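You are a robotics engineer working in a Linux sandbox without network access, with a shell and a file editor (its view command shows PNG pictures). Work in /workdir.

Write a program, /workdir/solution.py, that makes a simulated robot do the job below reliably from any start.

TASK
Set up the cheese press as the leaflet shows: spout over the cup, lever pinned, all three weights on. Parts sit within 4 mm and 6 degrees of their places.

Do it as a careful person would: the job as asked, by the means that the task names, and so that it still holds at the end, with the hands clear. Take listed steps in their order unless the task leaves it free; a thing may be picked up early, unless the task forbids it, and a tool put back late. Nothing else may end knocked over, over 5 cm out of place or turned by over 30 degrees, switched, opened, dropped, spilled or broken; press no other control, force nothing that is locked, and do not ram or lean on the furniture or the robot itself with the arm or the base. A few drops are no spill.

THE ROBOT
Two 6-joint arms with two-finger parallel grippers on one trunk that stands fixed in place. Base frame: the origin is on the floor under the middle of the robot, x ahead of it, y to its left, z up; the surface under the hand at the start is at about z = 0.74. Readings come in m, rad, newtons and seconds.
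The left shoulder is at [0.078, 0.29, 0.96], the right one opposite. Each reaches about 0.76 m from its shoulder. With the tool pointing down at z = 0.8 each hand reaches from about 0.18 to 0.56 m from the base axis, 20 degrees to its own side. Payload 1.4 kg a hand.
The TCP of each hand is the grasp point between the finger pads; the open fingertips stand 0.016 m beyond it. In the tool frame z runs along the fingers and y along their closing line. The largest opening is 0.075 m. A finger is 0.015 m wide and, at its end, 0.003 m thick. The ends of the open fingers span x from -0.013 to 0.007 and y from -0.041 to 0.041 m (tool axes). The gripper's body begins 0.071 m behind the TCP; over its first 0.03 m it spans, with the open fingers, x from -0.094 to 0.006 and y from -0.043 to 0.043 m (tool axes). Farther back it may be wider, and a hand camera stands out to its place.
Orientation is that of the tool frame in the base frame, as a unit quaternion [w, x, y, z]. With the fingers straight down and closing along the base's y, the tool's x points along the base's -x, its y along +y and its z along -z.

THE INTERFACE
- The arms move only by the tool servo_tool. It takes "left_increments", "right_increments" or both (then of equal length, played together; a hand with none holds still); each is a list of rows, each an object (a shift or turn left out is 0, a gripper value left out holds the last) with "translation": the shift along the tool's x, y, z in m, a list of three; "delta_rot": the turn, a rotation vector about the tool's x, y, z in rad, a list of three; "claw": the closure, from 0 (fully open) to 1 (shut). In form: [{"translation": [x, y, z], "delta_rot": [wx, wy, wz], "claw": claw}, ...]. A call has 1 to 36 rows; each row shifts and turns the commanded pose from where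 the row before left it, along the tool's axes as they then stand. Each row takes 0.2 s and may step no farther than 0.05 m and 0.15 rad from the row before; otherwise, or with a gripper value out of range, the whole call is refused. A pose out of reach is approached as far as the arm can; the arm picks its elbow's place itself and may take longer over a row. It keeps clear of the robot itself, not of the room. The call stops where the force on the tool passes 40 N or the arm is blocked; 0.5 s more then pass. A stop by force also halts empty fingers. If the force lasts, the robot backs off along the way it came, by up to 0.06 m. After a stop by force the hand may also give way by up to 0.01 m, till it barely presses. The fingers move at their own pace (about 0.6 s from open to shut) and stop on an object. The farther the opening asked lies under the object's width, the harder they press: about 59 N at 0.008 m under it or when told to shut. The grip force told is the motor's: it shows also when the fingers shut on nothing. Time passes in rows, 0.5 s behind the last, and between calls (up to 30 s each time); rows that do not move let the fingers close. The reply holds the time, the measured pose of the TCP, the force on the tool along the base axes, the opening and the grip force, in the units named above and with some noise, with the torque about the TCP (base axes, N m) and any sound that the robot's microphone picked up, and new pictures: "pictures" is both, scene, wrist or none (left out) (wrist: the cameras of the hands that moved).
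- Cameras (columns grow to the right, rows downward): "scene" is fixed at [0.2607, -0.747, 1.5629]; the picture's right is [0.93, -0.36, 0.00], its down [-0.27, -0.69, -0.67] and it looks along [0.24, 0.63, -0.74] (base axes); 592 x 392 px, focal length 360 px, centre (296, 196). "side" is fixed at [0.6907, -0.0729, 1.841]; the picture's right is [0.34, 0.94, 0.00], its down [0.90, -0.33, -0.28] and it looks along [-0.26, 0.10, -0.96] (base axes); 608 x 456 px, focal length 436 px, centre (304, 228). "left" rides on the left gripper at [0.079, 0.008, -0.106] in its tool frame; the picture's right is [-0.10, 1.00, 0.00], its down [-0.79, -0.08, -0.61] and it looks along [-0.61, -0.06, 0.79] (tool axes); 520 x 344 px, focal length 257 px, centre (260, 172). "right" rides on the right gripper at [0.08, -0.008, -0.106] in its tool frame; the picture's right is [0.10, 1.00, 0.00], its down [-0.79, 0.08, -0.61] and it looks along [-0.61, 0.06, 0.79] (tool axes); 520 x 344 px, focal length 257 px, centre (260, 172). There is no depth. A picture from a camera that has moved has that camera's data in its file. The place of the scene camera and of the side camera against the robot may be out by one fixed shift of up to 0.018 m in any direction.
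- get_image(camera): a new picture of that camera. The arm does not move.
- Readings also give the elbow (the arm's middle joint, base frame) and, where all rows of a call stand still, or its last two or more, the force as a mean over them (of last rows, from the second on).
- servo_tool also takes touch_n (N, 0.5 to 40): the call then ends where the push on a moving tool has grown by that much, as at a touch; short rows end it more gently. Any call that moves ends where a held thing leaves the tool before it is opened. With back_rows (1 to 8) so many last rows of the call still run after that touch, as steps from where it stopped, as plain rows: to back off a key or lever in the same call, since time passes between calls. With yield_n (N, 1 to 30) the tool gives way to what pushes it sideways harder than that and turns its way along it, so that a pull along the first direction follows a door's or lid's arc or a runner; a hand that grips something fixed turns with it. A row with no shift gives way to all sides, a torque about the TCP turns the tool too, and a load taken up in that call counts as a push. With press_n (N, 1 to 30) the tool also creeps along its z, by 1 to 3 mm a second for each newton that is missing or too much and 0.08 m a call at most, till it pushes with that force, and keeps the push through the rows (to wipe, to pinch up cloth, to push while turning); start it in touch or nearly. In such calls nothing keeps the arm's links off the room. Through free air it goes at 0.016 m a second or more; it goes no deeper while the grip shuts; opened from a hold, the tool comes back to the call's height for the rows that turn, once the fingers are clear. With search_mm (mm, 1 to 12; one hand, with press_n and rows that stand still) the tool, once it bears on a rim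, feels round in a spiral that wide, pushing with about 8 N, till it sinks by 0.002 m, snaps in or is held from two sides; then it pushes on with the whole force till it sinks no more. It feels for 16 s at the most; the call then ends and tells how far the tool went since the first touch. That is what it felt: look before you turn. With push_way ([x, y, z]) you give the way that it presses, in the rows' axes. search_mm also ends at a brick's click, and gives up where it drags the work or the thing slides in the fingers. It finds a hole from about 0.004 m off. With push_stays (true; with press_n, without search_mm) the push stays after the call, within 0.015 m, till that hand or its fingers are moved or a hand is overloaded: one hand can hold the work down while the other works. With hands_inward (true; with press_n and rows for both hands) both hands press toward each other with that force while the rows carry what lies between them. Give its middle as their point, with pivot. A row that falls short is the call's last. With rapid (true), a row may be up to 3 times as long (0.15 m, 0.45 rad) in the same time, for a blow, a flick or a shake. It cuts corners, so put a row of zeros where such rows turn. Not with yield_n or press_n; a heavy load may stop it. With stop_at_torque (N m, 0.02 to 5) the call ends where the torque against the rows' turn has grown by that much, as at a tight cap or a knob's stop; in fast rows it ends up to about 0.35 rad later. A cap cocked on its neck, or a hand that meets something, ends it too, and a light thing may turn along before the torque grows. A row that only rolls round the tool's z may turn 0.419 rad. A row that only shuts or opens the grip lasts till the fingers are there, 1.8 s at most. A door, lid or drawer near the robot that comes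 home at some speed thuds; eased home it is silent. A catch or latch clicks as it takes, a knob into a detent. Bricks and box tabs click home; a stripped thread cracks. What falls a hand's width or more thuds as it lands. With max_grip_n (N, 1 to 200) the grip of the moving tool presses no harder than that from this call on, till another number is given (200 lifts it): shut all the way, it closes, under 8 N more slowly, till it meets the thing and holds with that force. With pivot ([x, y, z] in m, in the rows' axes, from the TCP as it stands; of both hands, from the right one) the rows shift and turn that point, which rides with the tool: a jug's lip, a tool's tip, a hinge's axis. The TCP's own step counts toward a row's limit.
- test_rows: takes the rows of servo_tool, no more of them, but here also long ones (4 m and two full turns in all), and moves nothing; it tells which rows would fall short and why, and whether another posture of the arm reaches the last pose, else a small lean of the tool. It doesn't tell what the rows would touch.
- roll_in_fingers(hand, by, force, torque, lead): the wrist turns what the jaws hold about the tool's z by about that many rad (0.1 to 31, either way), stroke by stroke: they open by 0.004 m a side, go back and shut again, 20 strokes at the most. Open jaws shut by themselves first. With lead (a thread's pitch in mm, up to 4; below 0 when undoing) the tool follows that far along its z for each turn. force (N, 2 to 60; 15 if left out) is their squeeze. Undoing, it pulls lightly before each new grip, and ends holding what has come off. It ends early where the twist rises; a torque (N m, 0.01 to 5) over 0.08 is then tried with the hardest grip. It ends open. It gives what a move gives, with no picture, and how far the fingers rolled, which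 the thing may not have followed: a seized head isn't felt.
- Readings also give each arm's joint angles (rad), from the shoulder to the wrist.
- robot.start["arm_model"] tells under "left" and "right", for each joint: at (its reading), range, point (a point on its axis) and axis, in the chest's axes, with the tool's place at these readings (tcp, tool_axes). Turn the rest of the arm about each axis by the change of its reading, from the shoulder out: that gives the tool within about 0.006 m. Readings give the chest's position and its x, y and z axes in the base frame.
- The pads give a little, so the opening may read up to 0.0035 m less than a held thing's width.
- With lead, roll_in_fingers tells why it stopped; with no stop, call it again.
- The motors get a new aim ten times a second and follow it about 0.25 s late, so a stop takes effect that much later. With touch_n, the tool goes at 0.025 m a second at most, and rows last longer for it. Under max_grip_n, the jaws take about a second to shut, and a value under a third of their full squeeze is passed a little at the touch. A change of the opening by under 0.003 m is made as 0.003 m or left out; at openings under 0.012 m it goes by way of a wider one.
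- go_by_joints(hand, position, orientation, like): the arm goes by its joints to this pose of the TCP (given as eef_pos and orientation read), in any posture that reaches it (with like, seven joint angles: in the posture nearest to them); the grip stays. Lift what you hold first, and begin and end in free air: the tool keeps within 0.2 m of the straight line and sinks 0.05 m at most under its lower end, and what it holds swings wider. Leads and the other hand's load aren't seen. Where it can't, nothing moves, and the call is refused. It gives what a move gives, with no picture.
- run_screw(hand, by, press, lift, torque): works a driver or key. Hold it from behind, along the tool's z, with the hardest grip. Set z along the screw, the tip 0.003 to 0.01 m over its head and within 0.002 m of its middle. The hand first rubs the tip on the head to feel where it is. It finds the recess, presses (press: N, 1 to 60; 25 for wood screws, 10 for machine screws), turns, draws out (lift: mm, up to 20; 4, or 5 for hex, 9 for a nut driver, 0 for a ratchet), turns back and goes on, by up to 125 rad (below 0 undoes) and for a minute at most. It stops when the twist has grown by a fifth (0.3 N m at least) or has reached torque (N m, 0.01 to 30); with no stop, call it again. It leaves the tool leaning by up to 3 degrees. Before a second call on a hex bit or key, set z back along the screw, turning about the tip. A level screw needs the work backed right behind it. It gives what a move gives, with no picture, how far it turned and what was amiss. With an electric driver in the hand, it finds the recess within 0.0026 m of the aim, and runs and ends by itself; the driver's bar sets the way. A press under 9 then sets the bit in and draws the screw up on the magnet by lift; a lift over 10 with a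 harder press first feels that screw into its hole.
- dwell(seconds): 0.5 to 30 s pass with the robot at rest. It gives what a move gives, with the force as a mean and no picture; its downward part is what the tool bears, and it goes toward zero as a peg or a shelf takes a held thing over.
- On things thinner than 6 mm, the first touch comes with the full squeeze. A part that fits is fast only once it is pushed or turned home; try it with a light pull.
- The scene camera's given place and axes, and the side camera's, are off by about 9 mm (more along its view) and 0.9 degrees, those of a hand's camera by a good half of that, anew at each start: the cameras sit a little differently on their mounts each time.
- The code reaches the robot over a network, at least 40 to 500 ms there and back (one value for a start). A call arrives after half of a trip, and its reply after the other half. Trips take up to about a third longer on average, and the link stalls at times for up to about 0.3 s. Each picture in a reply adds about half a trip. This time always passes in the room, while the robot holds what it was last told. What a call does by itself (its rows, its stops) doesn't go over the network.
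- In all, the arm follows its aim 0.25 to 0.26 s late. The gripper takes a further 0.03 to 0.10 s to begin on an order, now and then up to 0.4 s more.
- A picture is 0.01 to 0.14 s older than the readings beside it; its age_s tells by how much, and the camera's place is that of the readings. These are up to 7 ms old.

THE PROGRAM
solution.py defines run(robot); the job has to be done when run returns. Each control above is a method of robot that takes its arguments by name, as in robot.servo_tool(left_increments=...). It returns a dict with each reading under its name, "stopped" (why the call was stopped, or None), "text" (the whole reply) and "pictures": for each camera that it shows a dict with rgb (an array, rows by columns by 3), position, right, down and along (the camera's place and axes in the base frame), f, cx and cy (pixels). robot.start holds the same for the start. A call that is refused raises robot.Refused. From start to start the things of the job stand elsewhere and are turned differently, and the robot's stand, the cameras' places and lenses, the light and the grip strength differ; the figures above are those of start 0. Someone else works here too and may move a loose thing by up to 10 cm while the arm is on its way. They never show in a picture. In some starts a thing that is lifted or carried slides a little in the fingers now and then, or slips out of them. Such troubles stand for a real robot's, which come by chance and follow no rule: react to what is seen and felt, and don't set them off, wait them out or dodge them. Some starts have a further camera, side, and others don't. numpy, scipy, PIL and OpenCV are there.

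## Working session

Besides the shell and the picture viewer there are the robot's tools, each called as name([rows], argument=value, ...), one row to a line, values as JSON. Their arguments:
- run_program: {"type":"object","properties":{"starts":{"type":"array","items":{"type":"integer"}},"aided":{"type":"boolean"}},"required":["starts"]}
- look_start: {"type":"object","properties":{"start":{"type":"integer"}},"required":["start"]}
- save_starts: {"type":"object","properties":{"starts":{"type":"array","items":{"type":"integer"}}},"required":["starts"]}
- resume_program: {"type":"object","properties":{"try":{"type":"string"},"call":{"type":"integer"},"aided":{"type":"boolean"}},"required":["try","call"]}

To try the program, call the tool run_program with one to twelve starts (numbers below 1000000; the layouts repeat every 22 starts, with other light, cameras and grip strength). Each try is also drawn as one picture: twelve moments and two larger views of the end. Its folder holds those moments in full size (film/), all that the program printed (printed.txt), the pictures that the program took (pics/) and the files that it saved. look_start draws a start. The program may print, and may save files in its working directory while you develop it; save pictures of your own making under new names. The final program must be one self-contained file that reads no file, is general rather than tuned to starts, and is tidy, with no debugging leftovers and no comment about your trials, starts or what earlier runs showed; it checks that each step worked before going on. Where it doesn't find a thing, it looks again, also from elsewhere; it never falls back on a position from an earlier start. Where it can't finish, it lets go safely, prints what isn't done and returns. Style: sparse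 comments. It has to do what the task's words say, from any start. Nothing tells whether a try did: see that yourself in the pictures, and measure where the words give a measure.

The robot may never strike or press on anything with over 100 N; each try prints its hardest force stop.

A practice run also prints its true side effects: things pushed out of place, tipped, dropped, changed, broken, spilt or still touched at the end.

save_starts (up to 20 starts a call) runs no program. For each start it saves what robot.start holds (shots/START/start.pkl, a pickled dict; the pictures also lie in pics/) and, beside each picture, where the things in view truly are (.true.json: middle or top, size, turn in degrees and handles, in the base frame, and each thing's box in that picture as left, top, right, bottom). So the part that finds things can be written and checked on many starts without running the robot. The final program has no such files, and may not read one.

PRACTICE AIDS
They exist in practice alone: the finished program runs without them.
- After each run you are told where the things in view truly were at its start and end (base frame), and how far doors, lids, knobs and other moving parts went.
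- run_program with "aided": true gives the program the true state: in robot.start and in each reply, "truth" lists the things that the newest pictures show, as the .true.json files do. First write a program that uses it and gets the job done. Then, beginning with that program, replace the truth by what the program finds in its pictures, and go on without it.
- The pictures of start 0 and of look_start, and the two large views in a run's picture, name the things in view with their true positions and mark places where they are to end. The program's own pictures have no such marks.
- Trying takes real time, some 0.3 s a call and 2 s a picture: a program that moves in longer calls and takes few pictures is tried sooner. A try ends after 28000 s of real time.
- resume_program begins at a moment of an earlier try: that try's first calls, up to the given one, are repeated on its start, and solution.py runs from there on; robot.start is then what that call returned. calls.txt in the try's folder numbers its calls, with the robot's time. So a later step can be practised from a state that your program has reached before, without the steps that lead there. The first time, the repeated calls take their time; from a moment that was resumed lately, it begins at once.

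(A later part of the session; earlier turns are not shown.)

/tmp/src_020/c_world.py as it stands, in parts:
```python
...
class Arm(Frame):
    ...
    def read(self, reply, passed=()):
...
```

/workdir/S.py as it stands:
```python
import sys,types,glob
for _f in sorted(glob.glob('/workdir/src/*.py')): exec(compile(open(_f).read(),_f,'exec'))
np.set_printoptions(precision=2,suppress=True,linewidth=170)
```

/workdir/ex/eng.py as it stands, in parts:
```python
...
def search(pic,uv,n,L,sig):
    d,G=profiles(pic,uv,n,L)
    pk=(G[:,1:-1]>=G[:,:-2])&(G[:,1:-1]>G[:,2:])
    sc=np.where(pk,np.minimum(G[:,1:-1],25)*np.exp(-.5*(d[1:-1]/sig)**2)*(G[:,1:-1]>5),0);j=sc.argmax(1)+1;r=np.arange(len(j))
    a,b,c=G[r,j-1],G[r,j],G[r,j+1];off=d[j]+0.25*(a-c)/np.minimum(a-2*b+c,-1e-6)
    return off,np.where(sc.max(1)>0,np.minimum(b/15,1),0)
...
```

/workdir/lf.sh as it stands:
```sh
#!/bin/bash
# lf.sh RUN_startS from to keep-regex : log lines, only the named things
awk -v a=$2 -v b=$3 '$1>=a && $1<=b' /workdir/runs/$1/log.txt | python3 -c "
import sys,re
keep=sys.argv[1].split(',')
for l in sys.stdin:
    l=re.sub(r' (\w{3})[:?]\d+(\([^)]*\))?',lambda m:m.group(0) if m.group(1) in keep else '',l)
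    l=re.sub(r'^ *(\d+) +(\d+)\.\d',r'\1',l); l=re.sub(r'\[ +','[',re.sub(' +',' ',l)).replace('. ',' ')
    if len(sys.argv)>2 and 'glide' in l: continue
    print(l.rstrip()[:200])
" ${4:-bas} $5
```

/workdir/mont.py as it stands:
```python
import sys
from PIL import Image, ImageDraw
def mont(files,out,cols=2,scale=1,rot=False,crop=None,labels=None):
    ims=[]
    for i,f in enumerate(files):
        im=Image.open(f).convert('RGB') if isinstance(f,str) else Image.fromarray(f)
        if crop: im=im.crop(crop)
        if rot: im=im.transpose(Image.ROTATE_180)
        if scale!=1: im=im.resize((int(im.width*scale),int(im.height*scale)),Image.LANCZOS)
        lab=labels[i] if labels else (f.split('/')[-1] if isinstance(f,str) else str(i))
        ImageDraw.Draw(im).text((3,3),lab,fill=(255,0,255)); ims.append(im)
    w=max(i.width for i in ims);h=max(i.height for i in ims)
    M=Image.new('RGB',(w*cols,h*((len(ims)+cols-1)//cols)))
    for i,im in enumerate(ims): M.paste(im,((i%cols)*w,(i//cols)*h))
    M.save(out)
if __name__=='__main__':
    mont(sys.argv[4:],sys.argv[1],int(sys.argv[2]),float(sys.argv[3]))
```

View /workdir/runs/020_start180/film.png

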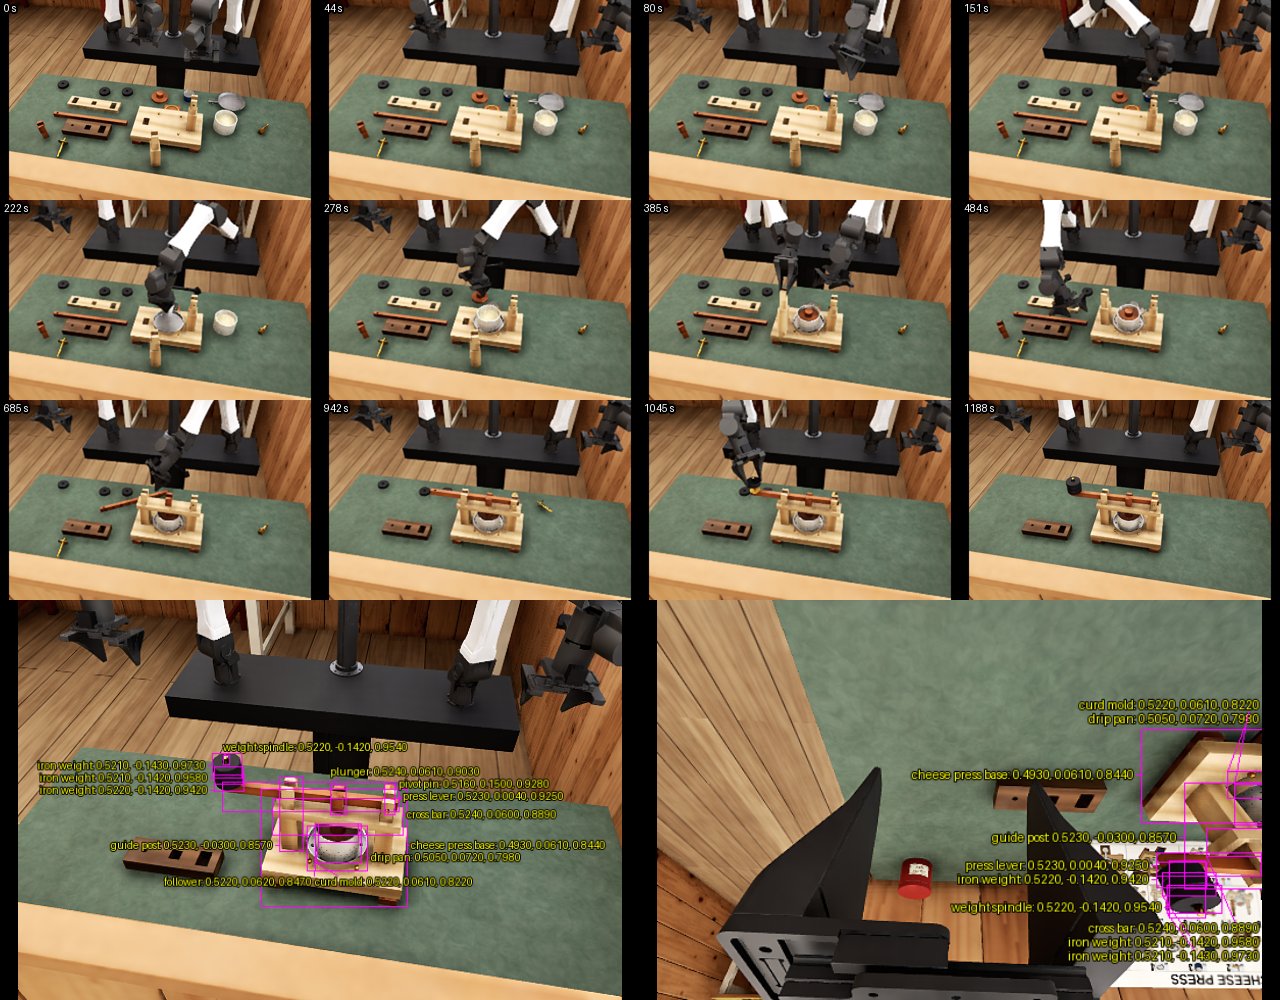

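```bash
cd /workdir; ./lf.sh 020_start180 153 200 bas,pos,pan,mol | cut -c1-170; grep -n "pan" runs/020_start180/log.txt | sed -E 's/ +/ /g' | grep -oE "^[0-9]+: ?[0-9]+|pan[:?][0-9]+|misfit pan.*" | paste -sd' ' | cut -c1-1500
```

```text
153 look l bas:83 mol:90 pan:77 pos:82
153 misfit follower 2.1 mm 0.4 0.0 deg
153 misfit follower 2.1 mm 0.4 0.0 deg
153 misfit follower 2.1 mm 0.4 0.0 deg
153 DONE follower
153 STEP post
153 plan post: fit cost 1.8 right (0.681 0.030 0.871) pitch 75
154 travel left (0.293 0.416 1.030) pitch 6
154 TAKE post right
155 travel right (0.680 0.027 0.919) pitch 74
156 look r pos:71
157 glide r off [-0.7 0.5 0.2 0.9 0.1 1.4] lead [1.4 0 0.6] F [-0.7 0.2 0.6]
158 look r pos:70
159 glide r off [-0.2 0.6 0.7 0.4 4 1.6] lead [1.3 0.2 0 ] F [5.9 2.9 -1.5]
160 grip right 0.0 -> 21.5 mm 60 N
161 glide r off [-0.4 0 -1.6 -0.7 -1.6 0.5] lead [1.6 -0.1 0.5] F [-0.8 -0.4 -2.2]
162 look r bas?0 pos:43
162 plan post: fit cost 0.1 right (0.680 0.031 0.914) pitch 75
162 FIT post right
163 travel right (0.529 -0.038 0.958) pitch 73
164 look r bas?0 pos?22
164 REGAIN post False
165 travel left (0.406 0.089 0.875) pitch 33
166 glide r off [6.7 1.1 26.8 31.5 -59.8 -12.9] lead [-8.2 0.9 -16 ] F [-1.6 -1.5 3.9]
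167 glide r off [5.9 2.2 26.6 26.3 -58.5 -13 ] lead [-12.6 -0.8 -16 ] F [-0.6 -1 4.6]
168 glide r off [0.2 -0.3 1.2 2.2 -1.6 -3 ] lead [-3.6 1.5 -8 ] F [0.2 -0.9 -0.1]
168 TROUBLE post: the hand is held up
168 plan post: fit cost 0.1 right (0.530 -0.034 0.957) pitch 74
169 travel left (0.291 0.416 1.026) pitch 6
169 FIT post right
170 travel right (0.530 -0.033 0.957) pitch 73
171 look r bas?0 pos?24
171 REGAIN post False
172 travel left (0.406 0.088 0.896) pitch 37
173 glide r off [5.6 2 27.1 24.3 -65.7 -8.2] lead [-10.5 -1.8 -16 ] F [-0.5 -0.1 4.9]
174 glide r off [5.2 2.6 26.5 23.4 -63.6 -5.8] lead [-13.7 -4.3 -16 ] F [-0.1 0.3 5 ]
175 glide r off [-1.7 -0.2 1.4 -3.4 -4.1 3.1] lead [-7.1 0.2 -8 ] F [1.7 1.2 0.3]
175 TROUBLE post: the hand is held up
175 plan post: fit cost 0.1 right (0.527 -0.034 0.957) pitch 74
176 travel left (0.292 0.417 1.025) pitch 6
176 FIT post right
177 travel right (0.528 -0.032 0.958) pitch 73
178 look r bas?0 pos?18
178 REGAIN post False
179 travel left (0.425 0.094 0.915) pitch 24
180 glide r off [4.6 1.6 26.8 24.1 -66 -7.7] lead [-9.8 -1.5 -16 ] F [-1.9 0.4 6.5]
181 glide r off [4.6 2.3 27 27.4 -60 -7.7] lead [-13.1 -3.7 -16 ] F [-0.7 0.9 6.4]
182 glide r off [-0.5 -0.8 1.7 2.4 -8.8 -2.1] lead [-6.4 -1 -8 ] F [1.9 0.5 -2.6]
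182 TROUBLE post: the hand is held up
182 plan post: relay cost 2.1 right (0.528 -0.035 0.958) pitch 74
183 travel left (0.292 0.417 1.027) pitch 6
183 PUT_DOWN post right
184 travel right (0.303 0.280 0.915) pitch 71
185 look r bas?0 pos?27
185 REGAIN post False
186 glide r off [4.1 8.9 32.3 84.2 -36.3 -2.3] lead [-4.8 -6.7 -16 ] F [0 -2.3 3.8]
187 glide r off [3.8 9.4 32.6 76.7 -33.2 0 ] lead [-8.2 -13.3 -16 ] F [2.3 3 3 ]
188 glide r off [1.8 5.5 32 80.4 -21.6 -0.1] lead [-12.5 -16 -16 ] F [0.5 -0.8 2.1]
189 glide r off [0.6 1.9 31.5 81.8 -24.2 0 ] lead [-12.9 -16 -16 ] F [0.9 1.5 2.4]
190 glide r off [1.3 -0.9 1.6 7.3 -2.7 -2.2] lead [-2.3 -0.8 -6.5] F [0.3 -0.2 -1.6]
191 glide r off [0.5 -0.7 0.7 4.1 -2.3 -2.7] lead [-2.3 -0.8 -6.5] F [0.5 1.5 0.2]
192 grip right 53.5 -> 53.6 mm 0 N
193 glide r off [-1.9 -3.1 -7.6 -16.2 7.4 -0.4] lead [-0.8 1.1 -1 ] F [0 0.3 -0.8]
194 look r pos?25
194 SEEK post
195 travel right (0.287 -0.447 1.035) pitch 11
196 travel left (0.288 0.296 1.005) pitch 5
197 look l bas:79 mol:54 pan:40
197 find post True [284.5 222.3 763 ] tilt 90 1.36/0.91 0.49/0.44
197 plan post: fit cost 0.6 left (0.290 0.236 0.764) pitch 15
197 TAKE post left
198 travel left (0.291 0.237 0.821) pitch 15
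199 look l bas:74 pos:88
200 glide l off [0.4 0.1 -0.8 3.4 3.9 1.2] lead [-0.2 -0.4 -0.8] F [0.8 0.8 1.4]
40: 44 56: 46 pan:49 58: 48 pan:50 65: 55 pan:49 88: 69 89: 69 91: 70 93: 72 pan:75 95: 74 pan:76 99: 78 pan:75 100: 78 101: 78 103: 80 pan:74 106: 83 pan:75 115: 91 pan:72 120: 95 pan:69 121: 95 misfit pan 1.6 mm 0.3 0.3 deg  122: 95 misfit pan 1.6 mm 0.3 0.3 deg  123: 95 misfit pan 1.6 mm 0.3 0.3 deg  124: 95 129: 97 pan:79 131: 99 pan:76 135: 103 pan:78 139: 105 pan:86 142: 108 pan:83 153: 118 pan:74 158: 122 pan:90 167: 124 pan:63 169: 126 pan:59 175: 132 pan:69 179: 134 pan:89 181: 136 pan:91 190: 144 pan:80 196: 149 pan:80 201: 153 pan:77 268: 197 pan:40 286: 210 pan:54 287: 211 pan:62 298: 220 pan:90 299: 221 pan:41 304: 225 pan:56 305: 226 pan:37 337: 247 pan:44 339: 249 pan:55 344: 254 pan:43 353: 261 pan:66 369: 276 pan:64 375: 281 pan:66 450: 333 pan:55 452: 335 pan:45 456: 339 pan:57 504: 376 pan:47 528: 395 pan:35 533: 400 pan:37 547: 412 pan:83 548: 413 pan:46 551: 415 pan:46 553: 417 pan:43 559: 423 pan:81 560: 424 pan:42 565: 429 pan:81 566: 430 pan:44 581: 444 pan:77 590: 451 pan:78 717: 544 pan:60 719: 546 pan:68 723: 550 pan:52 791: 597 pan:48 794: 600 pan:42 797: 603 pan:68 799: 603 misfit pan 2.3 mm 0.2 0.2 deg 
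```

```bash
cd /workdir && export OMP_NUM_THREADS=1 OPENBLAS_NUM_THREADS=1 && cat lv.py | head -60; python lv.py 020_start180 158 162 164 171 185 194 b
```

```text
"""lv.py RUN_startS call[,call..] [b] [crop=x0,y0,x1,y1]: pictures of a dev run with the estimated edges"""
from S import *
import pickle
from mont import mont
def records(d):
    f=open(f'/workdir/runs/{d}/log.pkl','rb')
    while True:
        try: yield pickle.load(f)
        except Exception: return
def picture(p): return {**p,'rgb':cv2.imdecode(p['rgb'],1) if p['rgb'].ndim<3 else p['rgb']}
def draw(p,st,name,scale=2,beads=False,dots=True):
    im=cv2.resize(p['rgb'],None,fx=scale,fy=scale,interpolation=cv2.INTER_CUBIC)
    e=Eye.__new__(Eye); e.f,e.centre,e.size=p['f'],np.array([p['cx'],p['cy']])-.5,np.array(p['rgb'].shape[1::-1])
    if st and dots:
        k=int(name=='right'); e.pose=st['cam']; e.beads=st['beads'][1-k][-len(RADII):]
        things={n:(SHAPES[n.split()[0]],T) for n,T in st['things'].items()}
        for n,(sh,T) in things.items():
            s=e.sight(sh,T,[(a,b,3e-4) for m,(a,b) in things.items() if m!=n],500)
            if len(s.rows):
                for (u,v),r in zip((s.project(np.zeros(6))[0]+.5)*scale-.5,s.rim): cv2.circle(im,(int(u*16),int(v*16)),13,(0,255,255) if r else (255,0,255),-1,cv2.LINE_AA,4)
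        if beads:
            C=apply(inv(e.pose),e.beads)
            for c,(u,v),r in zip(C,e.pixels(C)*scale,RADII):
                if c[2]>.04: cv2.circle(im,(int(u),int(v)),int(scale*e.f*r/c[2]),(255,255,0),1)
    return np.ascontiguousarray(im[::-1,::-1])
def shots(d,calls):
    out={}
    for r in records(d):
        if r[0] in calls:
            if r[1]=='get_image': out[r[0]]=[r[2]['camera'],picture(r[3]['pictures'][r[2]['camera']]),None]
            elif r[1]=='look' and r[0] in out: out[r[0]][2]=r[3]
    return out
def views_at(d,calls):
    """(view, poses, truth) for each call, with a world of its own"""
    out=[];width={};start=None
    for r in records(d):
        if r[1]=='start': start=r[3] if r[3].get('pictures') and len(r[3]['pictures'])>2 else next(records('009_start0'))[3]
        if r[1]=='servo_tool': width={n:r[3][n+'_width'] for n in ('left','right')}
        if r[0] in calls and r[1]=='get_image': p=picture(r[3]['pictures'][r[2]['camera']]); tr=r[3].get('truth')
        if r[0] in calls and r[1]=='look':
            w=World(start); st=r[3]; k=int(r[2]=='right'); a=w.arms[k]; a.lens=p['f'],np.array([p['cx'],p['cy']])-.5,a.lens[2]
            v=View(w,a,p); v.pose=st['cam']; v.beads=st['beads'][1-k][-len(RADII):]; v.fingers=finger_poses(st['tools'][k],width[r[2]]); v.call=r[0]
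            for n,T in st['things'].items(): w.things[n].local=T; w.things[n].known=True
            out.append((v,w,tr))
    return out
if __name__=='__main__':
    calls=[int(c) for c in sys.argv[2].split(',')]; opt=sys.argv[3:]
    crop=next((eval(o[5:]) for o in opt if o.startswith('crop=')),None); scale=next((float(o[2:]) for o in opt if o.startswith('s=')),1.5)
    ims=[]
    for n,(name,p,st) in shots(sys.argv[1],calls).items():
        im=draw(p,st,name,scale,'b' in opt,'raw' not in opt)
        if crop: im=np.ascontiguousarray(im[int(crop[1]*scale):int(crop[3]*scale),int(crop[0]*scale):int(crop[2]*scale)])
        cv2.putText(im,f'{n} {name}',(5,18),0,.6,(255,255,0),2); ims.append(im)
    cols=next((int(o[2:]) for o in opt if o.startswith('c=')),min(2,len(ims)))
    ims+=[0*ims[0]]*(-len(ims)%cols)
    cv2.imwrite('/workdir/v/lv.png',np.vstack([np.hstack(ims[i:i+cols]) for i in range(0,len(ims),cols)])[...,::-1])
def checkpoint(path):
    import S as M
    class U(pickle.Unpickler):
        def persistent_load(s,i): return getattr(M,i[1:]) if i[0]=='c' else SHAPES[i[1:]] if i[0]=='s' else None
```

View /workdir/v/lv.png

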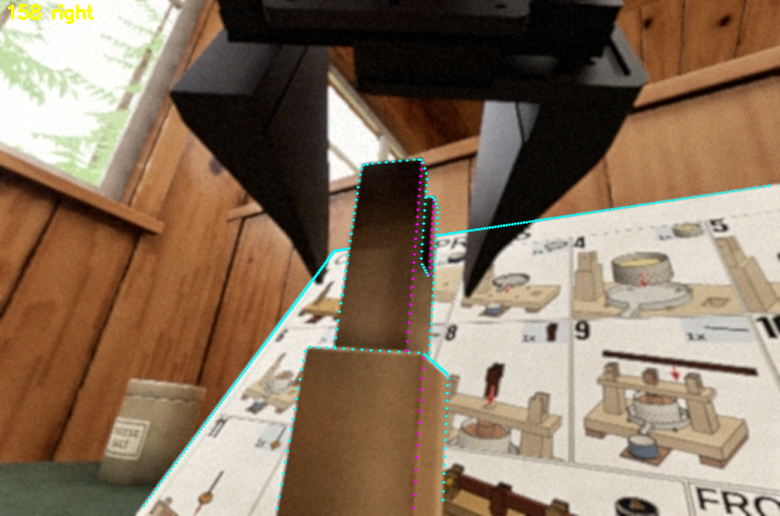

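```bash
cd /workdir && export OMP_NUM_THREADS=1 OPENBLAS_NUM_THREADS=1 && python lv.py 020_start180 162,164,171,185,194,197 s=1.2
```

```text
(no output)
```

View /workdir/v/lv.png

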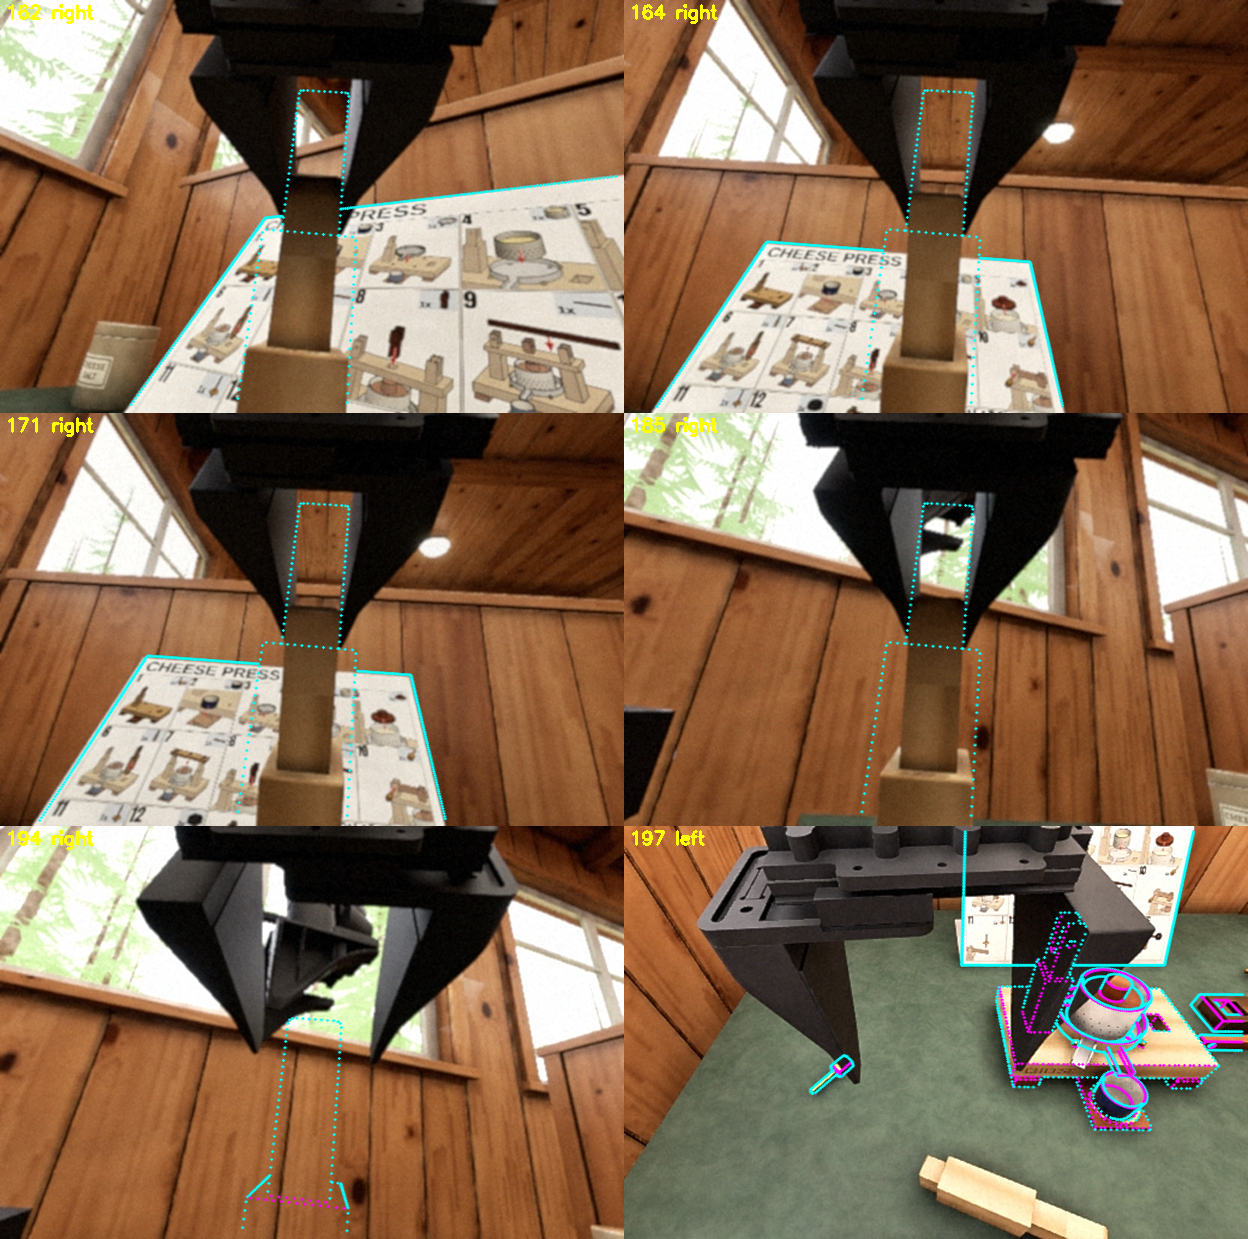

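```bash
cd /workdir && cat > /tmp/st.py <<'EOF'
import re,glob,collections,numpy as np
S=collections.defaultdict(list); H=collections.defaultdict(list)
for f in sorted(glob.glob('/workdir/runs/0[12][089]_start*/log.txt')):
    if '/010_' in f: continue
    L=open(f).read().splitlines(); cur=None
    for i,l in enumerate(L):
        m=re.search(r'TAKE (\w+).* (left|right)',l)
        if m: cur=m.group(1)[:3],m.group(2)[0]; st=0
        if cur and re.search(r'grip \w+ 0.0 ->',l): st=1
        elif cur and st==1 and 'look '+cur[1] in l:
            m=re.findall(cur[0]+r'([:?])(\d+)(\([^)]*\))?',l)
            if m:
                s=max(int(x[1]) for x in m); S[cur[0]].append((s,f[14:26],l.split()[0],m[-1][2]))
            cur=None
for k,v in S.items():
    v.sort(); print(k,len(v),np.percentile([x[0] for x in v],[10,50,90]),v[:5])
EOF
python /tmp/st.py; cd /workdir; for r in 181:278:372 182:61:147 184:43:123 180:468:500; do IFS=: read s a b <<< "$r"; echo "== $s"; ./lf.sh 020_start$s $a $b cup,pan,pin,spi noglide | grep -v shove | cut -c1-150 | head -48; done
```

```text
cup 35 [60.4 71.  80.6] [(58, '018_start150', '52', '(-1.1 -3.4 0.5)'), (58, '020_start184', '103', ''), (59, '019_start144', '51', '(-7.2 -6.1 -0.3)'), (60, '020_start177', '51', ''), (61, '019_start143', '53', '(2.8 7.1 -1.2)')]
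pan 31 [61. 67. 75.] [(60, '019_start170', '123', '(-1.2 0.3 0.1)'), (61, '018_start148', '78', '(3.3 -1.3 0.1)'), (61, '019_start152', '74', '(-3.8 -0.9 0.2)'), (61, '020_start177', '80', ''), (62, '020_start178', '82', '')]
mol 31 [80. 86. 88.] [(73, '018_start141', '132', '(-0.2 -4.2 -0.1)'), (74, '020_start185', '106', ''), (79, '020_start182', '159', ''), (80, '019_start170', '194', '(0.4 -0.6 0.3)'), (81, '018_start141', '101', '(4.3 -3.2 -4.5)')]
fol 30 [65.9 69.5 75. ] [(64, '019_start143', '143', '(-4.2 10.0 0.6)'), (64, '020_start183', '127', ''), (65, '019_start142', '130', '(-1.2 -5.6 0.2)'), (66, '019_start163', '134', '(-5.1 -4.8 1.1)'), (67, '020_start182', '190', '')]
pos 34 [70.3 79.  85.7] [(43, '020_start180', '162', ''), (63, '020_start179', '163', ''), (67, '018_start133', '156', '(-0.0 0.3 0.4)'), (70, '020_start178', '162', ''), (71, '018_start138', '177', '(7.3 1.1 0.8)')]
bar 59 [73. 85. 92.] [(66, '018_start139', '201', '(3.0 -3.7 0.0)'), (68, '019_start147', '371', '(-0.4 0.5 -0.3)'), (70, '018_start133', '200', '(-4.1 -2.1 0.4)'), (72, '020_start176', '181', ''), (72, '020_start177', '208', '')]
plu 32 [78.1 88.5 94. ] [(75, '019_start170', '401', '(-0.9 -2.6 0.5)'), (77, '018_start150', '309', '(-0.6 -3.6 -0.1)'), (77, '020_start180', '291', ''), (78, '018_start136', '246', '(5.3 -0.5 1.1)'), (79, '019_start143', '255', '(-3.6 5.1 1.2)')]
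lev 85 [76. 90. 94.] [(60, '019_start137', '443', '(0.1 2.0 -0.6)'), (60, '019_start137', '667', '(-0.0 1.9 -0.7)'), (62, '019_start137', '932', '(0.6 2.9 -0.5)'), (63, '019_start137', '821', '(0.5 2.3 -0.5)'), (65, '019_start137', '561', '(-0.3 1.7 -0.6)')]
pin 45 [75. 86. 92.] [(73, '018_start141', '347', '(-1.7 -6.5 -2.1)'), (74, '018_start138', '364', '(3.7 -0.8 0.0)'), (74, '019_start143', '320', '(2.3 6.4 -0.5)'), (74, '020_start181', '305', ''), (75, '020_start179', '303', '')]
spi 38 [65.7 71.  91.3] [(52, '018_start138', '434', '(4.6 -0.7 0.6)'), (57, '019_start170', '250', '(-1.8 -3.4 0.4)'), (60, '018_start136', '434', '(0.4 -1.6 1.0)'), (65, '019_start144', '406', '(-2.9 -4.7 0.3)'), (66, '019_start145', '124', '(-0.3 5.2 -1.7)')]
wei 81 [85. 92. 95.] [(60, '019_start135', '429', '(-2.0 -1.3 0.4)'), (66, '020_start184', '488', ''), (74, '018_start138', '464', '(4.2 -0.8 -0.1)'), (78, '018_start139', '493', '(2.8 -4.9 0.1)'), (82, '019_start142', '516', '(2.1 -7.5 1.1)')]
== 181
278 look l pan:67
278 misfit lever 3.2 mm 4.0 4.0 deg
278 misfit lever 3.2 mm 4.0 4.0 deg
278 misfit lever 3.2 mm 4.0 4.0 deg
278 DONE lever
278 STEP pin
278 plan pin: relay cost 6.4 left (0.219 0.063 0.759) pitch 15
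279 travel right (0.287 -0.440 1.031) pitch 9
279 TAKE pin left
280 !! servo_tool {'left hand out of reach, approached as far as the arm can': "row 16 (row 16: the arm would meet the robot's body; short by 0.006 m 
280 TROUBLE pin: out of reach
280 plan pin: relay cost 6.9 left (0.219 0.068 0.758) pitch 15
280 TAKE pin left
281 travel left (0.217 0.070 0.813) pitch 15
282 look l pan:63 cup:65 pin:78
284 look l pan:72 cup:64 pin:76
286 grip left 0.0 -> 19.8 mm 60 N
288 look l pan:59 cup:64 pin:85
288 plan pin: relay cost 5.2 left (0.219 0.067 0.803) pitch 15
288 PUT_DOWN pin left
289 travel left (0.538 0.349 0.791) pitch 15
290 look l pin:78
294 grip left 51.8 -> 51.7 mm 0 N
296 look l pin:62
296 plan pin: fit cost 2.8 left (0.540 0.346 0.758) pitch 45
296 TAKE pin left
298 travel left (0.540 0.347 0.816) pitch 45
299 look l pin:87
301 look l pin:81
303 grip left 0.0 -> 19.8 mm 60 N
305 look l pin:74
305 plan pin: fit cost 1.2 left (0.541 0.344 0.802) pitch 44
305 FIT pin left
306 travel left (0.389 0.069 0.931) pitch 44
307 look l pan:61 pin:88
308 travel right (0.420 -0.081 0.973) pitch 38
310 look l pan:70 pin:86
311 look r pan:67 pin:77
318 slide True gap 33.5 off [0 0.3 -0.5 -1.4 0 0.9] F [-0.3 0.5 -1.4]
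318 THREAD
319 look l pan:75 pin:82
320 look r pan:66 pin:76
320 TAKE lever right
321 travel right (0.476 -0.172 0.978) pitch 33
322 look r pan:64
324 look r pan:65
327 grip right 0.0 -> 13.5 mm 60 N
328 look l pan:73 pin:82
== 182
61 look r
61 DONE weight 2
61 STEP cup
61 plan cup: fit cost 0.8 right (0.380 0.257 0.767) pitch 45
61 TAKE cup right
63 travel right (0.360 0.220 0.802) pitch 45
64 look r pan:63 cup:73
67 look r pan:68 cup:64
70 grip right 0.0 -> 52.8 mm 10 N
72 look r cup:80
72 plan cup: fit cost 1.0 right (0.375 0.256 0.808) pitch 44
72 FIT cup right
73 travel right (0.460 0.049 0.797) pitch 45
74 look r pan:67 cup:69 pin:90
76 look r cup:61 pin:92
80 slide True gap 1.7 off [-1 0.6 -0 4.2 -4.6 3 ] F [-2.4 -3.3 1.7]
82 press (1.5,) gap 2.0 off [1.1 1.4 -0 7.7 -3.5 0.3] F [-0.7 -0.5 0.5]
84 look r cup:72 pin:84
84 enter False gap 3.9 off [3.3 2.4 -0.1 20.4 -12.8 -2.9] F [2.2 3.1 -1.1]
84 WITHDRAW cup gap 3.9
85 slide True gap 8.0 off [0.5 -1.6 0 -3 1.8 -3.4] F [0.2 0.7 -1.7]
87 travel left (0.457 0.220 0.819) pitch 37
89 look r cup:55 pin:88
90 look l cup:52
93 slide True gap 0.7 off [-0 -0.1 0 -1 2.2 -1.6] F [-1.3 -1 0.8]
95 press (1.5,) gap 0.4 off [-0.3 0.9 -0 -0.8 -3.8 1.4] F [-0.9 -2 0.7]
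97 look r cup:70 pin:80
98 look l cup:60
98 enter True gap 2.3 off [0.1 2 0 1.9 4.1 1.1] F [-0.5 -1.2 -1.5]
100 grip right 75.0 -> 74.8 mm 0 N
102 look r pan:59 cup:65
103 look l cup:61
103 misfit cup 2.0 mm 0.4 0.0 deg
103 misfit cup 2.0 mm 0.4 0.0 deg
103 misfit cup 2.0 mm 0.4 0.0 deg
103 DONE cup
103 STEP pan
103 plan pan: fit cost 2.6 left (0.520 0.493 0.762) pitch 15
104 travel right (0.292 -0.440 1.033) pitch 10
104 TAKE pan left
105 travel left (0.520 0.492 0.816) pitch 15
106 look l pan:76
108 look l pan:77
110 grip left 0.0 -> 3.4 mm 58 N
112 look l pan:74
112 plan pan: fit cost 2.8 left (0.520 0.494 0.804) pitch 15
112 FIT pan left
114 travel left (0.520 0.040 0.832) pitch 14
== 184
43 travel left (0.292 0.433 1.031) pitch 10
43 find leaflet True [717.7 -8.6 872.9] tilt 1 1.50/0.83
43 find bar True [321.1 -223.2 749 ] tilt 0 1.44/0.84
43 find mold True [682 319.3 769.4] tilt 0 1.18/0.69
43 find pan True [299.4 423.4 749.5] tilt 0 1.33/0.70
43 find follower True [239.6 24.5 756.6] tilt 0 1.39/0.77
43 find lever True [390.1 -215.7 750 ] tilt 0 1.56/0.95
43 find rack True [479.9 -216.7 752.5] tilt 0 1.44/0.84
43 find post True [440.7 -380 831 ] tilt 0 1.32/0.80
43 find cup True [231 221.9 756.9] tilt 0 1.28/0.72
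43 find weight 1 True [302.5 -462.6 747.5] tilt 0 1.28/0.93
43 find weight 2 True [228.7 -176.1 747.5] tilt 0 1.25/0.86
43 find weight 3 True [210.4 -307.9 747.5] tilt 0 1.17/0.89
43 find plunger True [564.4 -190.8 780 ] tilt 0 1.33/0.76
43 find spindle True [567.9 -120.2 780 ] tilt 0 1.56/0.82
43 find pin True [535.4 353.7 749 ] tilt 0 1.33/0.65
43 STEP cup
43 plan cup: fit cost 1.3 right (0.235 0.218 0.767) pitch 45
43 TAKE cup right
44 travel right (0.235 0.217 0.817) pitch 45
45 look r pan:75 cup:54
47 look r pan:71 cup:58
49 grip right 0.0 -> 52.8 mm 9 N
51 look r pan:75 cup:82
51 plan cup: fit cost 1.0 right (0.233 0.217 0.807) pitch 45
51 FIT cup right
52 travel right (0.381 0.122 0.795) pitch 44
53 look r cup:71
55 look r cup:64
59 slide True gap 1.4 off [-1.2 1.1 0 0.7 3.3 1.1] F [-1.4 -1.2 0.7]
61 press (1.5,) gap 1.1 off [-0.1 1.1 -0 5.3 -4.8 -0.7] F [-1.2 -0.8 0.6]
63 look r cup:73
63 enter False gap 3.1 off [1.7 2.8 -0.1 13 -16.4 0.1] F [-0.5 -0.3 0.4]
63 WITHDRAW cup gap 3.1
65 slide True gap 13.0 off [0.5 -0.1 -0 0.5 -0.3 -1.8] F [-0.8 0 -1.1]
67 travel left (0.313 0.265 0.802) pitch 27
69 look r cup:56
70 look l pan:47 cup:50
75 slide True gap 1.8 off [-0.6 1.3 0 -1.6 0.6 0.4] F [0.3 0.2 0.1]
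77 press (1.5,) gap 0.8 off [-0.3 1.7 -0 6 -2.7 2.1] F [-0.8 -1.1 0.9]
79 look r cup:53
80 look l pan:47 cup:71
80 enter True gap 1.3 off [-2.4 4.3 -0.3 -24.8 91.1 -0.1] F [-0.8 -1.4 0.3]
82 grip right 75.0 -> 74.9 mm 0 N
84 look r cup:72 pin:85
85 look l pan:42 cup:41
85 misfit cup 6.9 mm 5.8 0.0 deg
85 LOOK_OVER cup
== 180
468 look r spi:82
468 plan spindle: relay cost 2.6 right (0.655 -0.336 0.804) pitch 44
468 PUT_DOWN spindle right
470 travel right (0.326 0.264 0.794) pitch 43
471 look r spi:83
475 grip right 70.6 -> 70.5 mm 0 N
477 look r spi:74
477 plan spindle: fit cost 0.6 left (0.356 0.284 0.764) pitch 16
479 travel right (0.289 -0.444 1.036) pitch 11
479 TAKE spindle left
480 travel left (0.368 0.294 0.817) pitch 16
481 look l spi:59
483 look l spi:70
485 grip left 0.0 -> 7.8 mm 60 N
487 look l spi:75
487 plan spindle: fit cost 0.1 left (0.356 0.283 0.809) pitch 17
487 FIT spindle left
489 !! servo_tool {'stopped': 'stopped in row 18 (left hand): the arm was blocked; the commanded pose is now the measured one'}
489 TROUBLE spindle: stopped in row 18 (left hand): the arm was blocked; the commanded pose is now the measured one
489 plan spindle: fit cost 0.1 left (0.515 -0.141 0.992) pitch 88
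489 FIT spindle left
490 travel left (0.514 -0.140 0.994) pitch 90
491 look l spi:66
492 travel right (0.550 -0.239 0.924) pitch 56
494 look l spi:66
495 look r spi:65
498 tip_in True gap 0.6 off [-5.8 -3.2 -0.4 82.9 -35.4 -6.7] F [-0.1 -0.8 0.6]
498 slide True gap 0.6 off [-5.8 -3.2 -0.4 82.9 -35.4 -6.7] F [-0.1 -0.8 0.6]
500 press (1.5,) gap -1.3 off [0.7 -0.8 -0.1 -7.5 -9.5 -3.3] F [1.7 -3.5 -1.8]
```

```bash
cd /workdir && export OMP_NUM_THREADS=1 OPENBLAS_NUM_THREADS=1 && python lv.py 020_start184 63,70,79,80,84,85 s=1.2; ./lf.sh 020_start180 487 493 spi,lev,bas | cut -c1-190; grep -n "!!" runs/020_start181/log.txt | cut -c1-330; ./lf.sh 020_start181 340 362 pin,lev,bas | cut -c1-150
```

```text
487 look l bas:80 spi:75
487 plan spindle: fit cost 0.1 left (0.356 0.283 0.809) pitch 17
487 FIT spindle left
489 !! servo_tool {'stopped': 'stopped in row 18 (left hand): the arm was blocked; the commanded pose is now the measured one'}
489 TROUBLE spindle: stopped in row 18 (left hand): the arm was blocked; the commanded pose is now the measured one
489 plan spindle: fit cost 0.1 left (0.515 -0.141 0.992) pitch 88
489 FIT spindle left
490 travel left (0.514 -0.140 0.994) pitch 90
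491 look l bas?0 lev:96 spi:66
492 travel right (0.550 -0.239 0.924) pitch 56
493 glide l off [0 -0.2 1.9 -3.3 -5.5 2.5] lead [0.5 -0.7 1 ] F [1 -0.4 -0.5]
380: 280  502.5    !! servo_tool {'left hand out of reach, approached as far as the arm can': "row 16 (row 16: the arm would meet the robot's body; short by 0.006 m and 0.017 rad)"}
464: 350  605.8    !! servo_tool {'left hand out of reach, approached as far as the arm can': 'row 1 (row 1: the arm would meet the other arm; short by 0.004 m and 0.017 rad)'}
340 press (np.float64(2.0), False) gap 21.1 off [-0.1 -0.2 0.2 -2.8 -9.8 0.8] F [-1.6 -0.4 -0.8]
340 slide True gap 21.1 off [-0.1 -0.2 0.2 -2.8 -9.8 0.8] F [-1.6 -0.4 -0.8]
341 glide r off [-0.2 0.4 -0.4 2.5 1.6 -1.1] lead [1.1 0.7 -0.9] F [-0.5 -0.4 0.1]
342 grip right 46.0 -> 45.5 mm 0 N
343 glide r off [0.1 0.5 -1.1 1.3 1.6 -0.1] lead [1.1 -0.1 -0.1] F [-1.6 -1.5 -1 ]
344 travel right (0.495 0.010 1.016) pitch 54
345 look l bas:79 lev:84 pin:90
346 look r bas:87 lev:90 pin:77
346 threaded True gap 21.7 off [-0.1 -0.5 0 -3.8 -13.2 1 ] F [-1.2 0.6 -1 ] [2.9s]
347 glide l off [1.9 -0.2 0.5 -5.5 -6.1 3.7] lead [4.5 0.2 3.1] F [-1.1 -0.6 -2 ]
348 glide l off [0.6 -0.5 0.3 -0.2 -4.1 5.2] lead [4.2 0.5 2.9] F [-2 0.5 -1.4]
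349 glide l off [-1 1.1 0.2 -1.3 -2.2 5.1] lead [5 0.4 2.8] F [-2.2 1 -0.9]
349 slide True gap -0.9 off [0 1 0.2 -1.3 -2.2 5.1] F [-2.2 1 -0.9]
350 !! servo_tool {'left hand out of reach, approached as far as the arm can': 'row 1 (row 1: the arm would meet the other arm; short by 0.004 m and 0
350 WITHDRAW pin gap -1.0
351 glide l off [4.5 -0.3 0.7 -7 -9.3 0.8] lead [-2.5 0.3 -0.5] F [1.4 -0.8 -2.6]
352 glide l off [2.4 0.4 0.8 -1.8 -5.2 -3.5] lead [-3.6 0.3 -0.9] F [1.3 -0.4 -0.8]
353 glide l off [1.3 0.5 0.5 1.7 -2.5 -2.7] lead [-4.3 0 -1.1] F [1.3 -0.4 -1.5]
354 glide l off [1.1 0.8 0.9 0.8 -3.3 -2.1] lead [-4.8 -0.4 -1.5] F [1.5 -0.8 -0.9]
355 glide l off [-0.5 -0.2 0.9 0.5 -2.9 -1.9] lead [-4.6 -0.4 -2 ] F [3.6 -2.4 -0.1]
356 glide l off [-0.4 -1.2 0.2 -4.1 3.5 -1.1] lead [-4.7 -0.2 -2 ] F [1.2 -0.2 -1 ]
357 glide l off [0.7 0.5 -0.3 -0.6 0.4 4.1] lead [-4.8 0 -1.9] F [1 -0.8 0.5]
358 glide l off [-0.3 -0.8 -0.2 -1 -1.5 3.3] lead [-4.6 0.4 -1.7] F [1.5 -0.7 -0.4]
358 slide True gap 50.2 off [-0.1 -0.9 -0.2 -1 -1.5 3.3] F [1.5 -0.7 -0.4]
359 glide l off [0.1 0.2 -0.3 2.7 0 -2.3] lead [-4.6 0.3 -1.6] F [0.6 -0.4 -0.7]
359 TROUBLE pin: out of reach
359 plan pin: fit cost 0.6 left (0.391 0.070 0.934) pitch 44
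360 travel right (0.286 -0.440 1.031) pitch 9
360 FIT pin left
361 travel left (0.390 0.070 0.934) pitch 44
362 look l bas:81 pin:88
```

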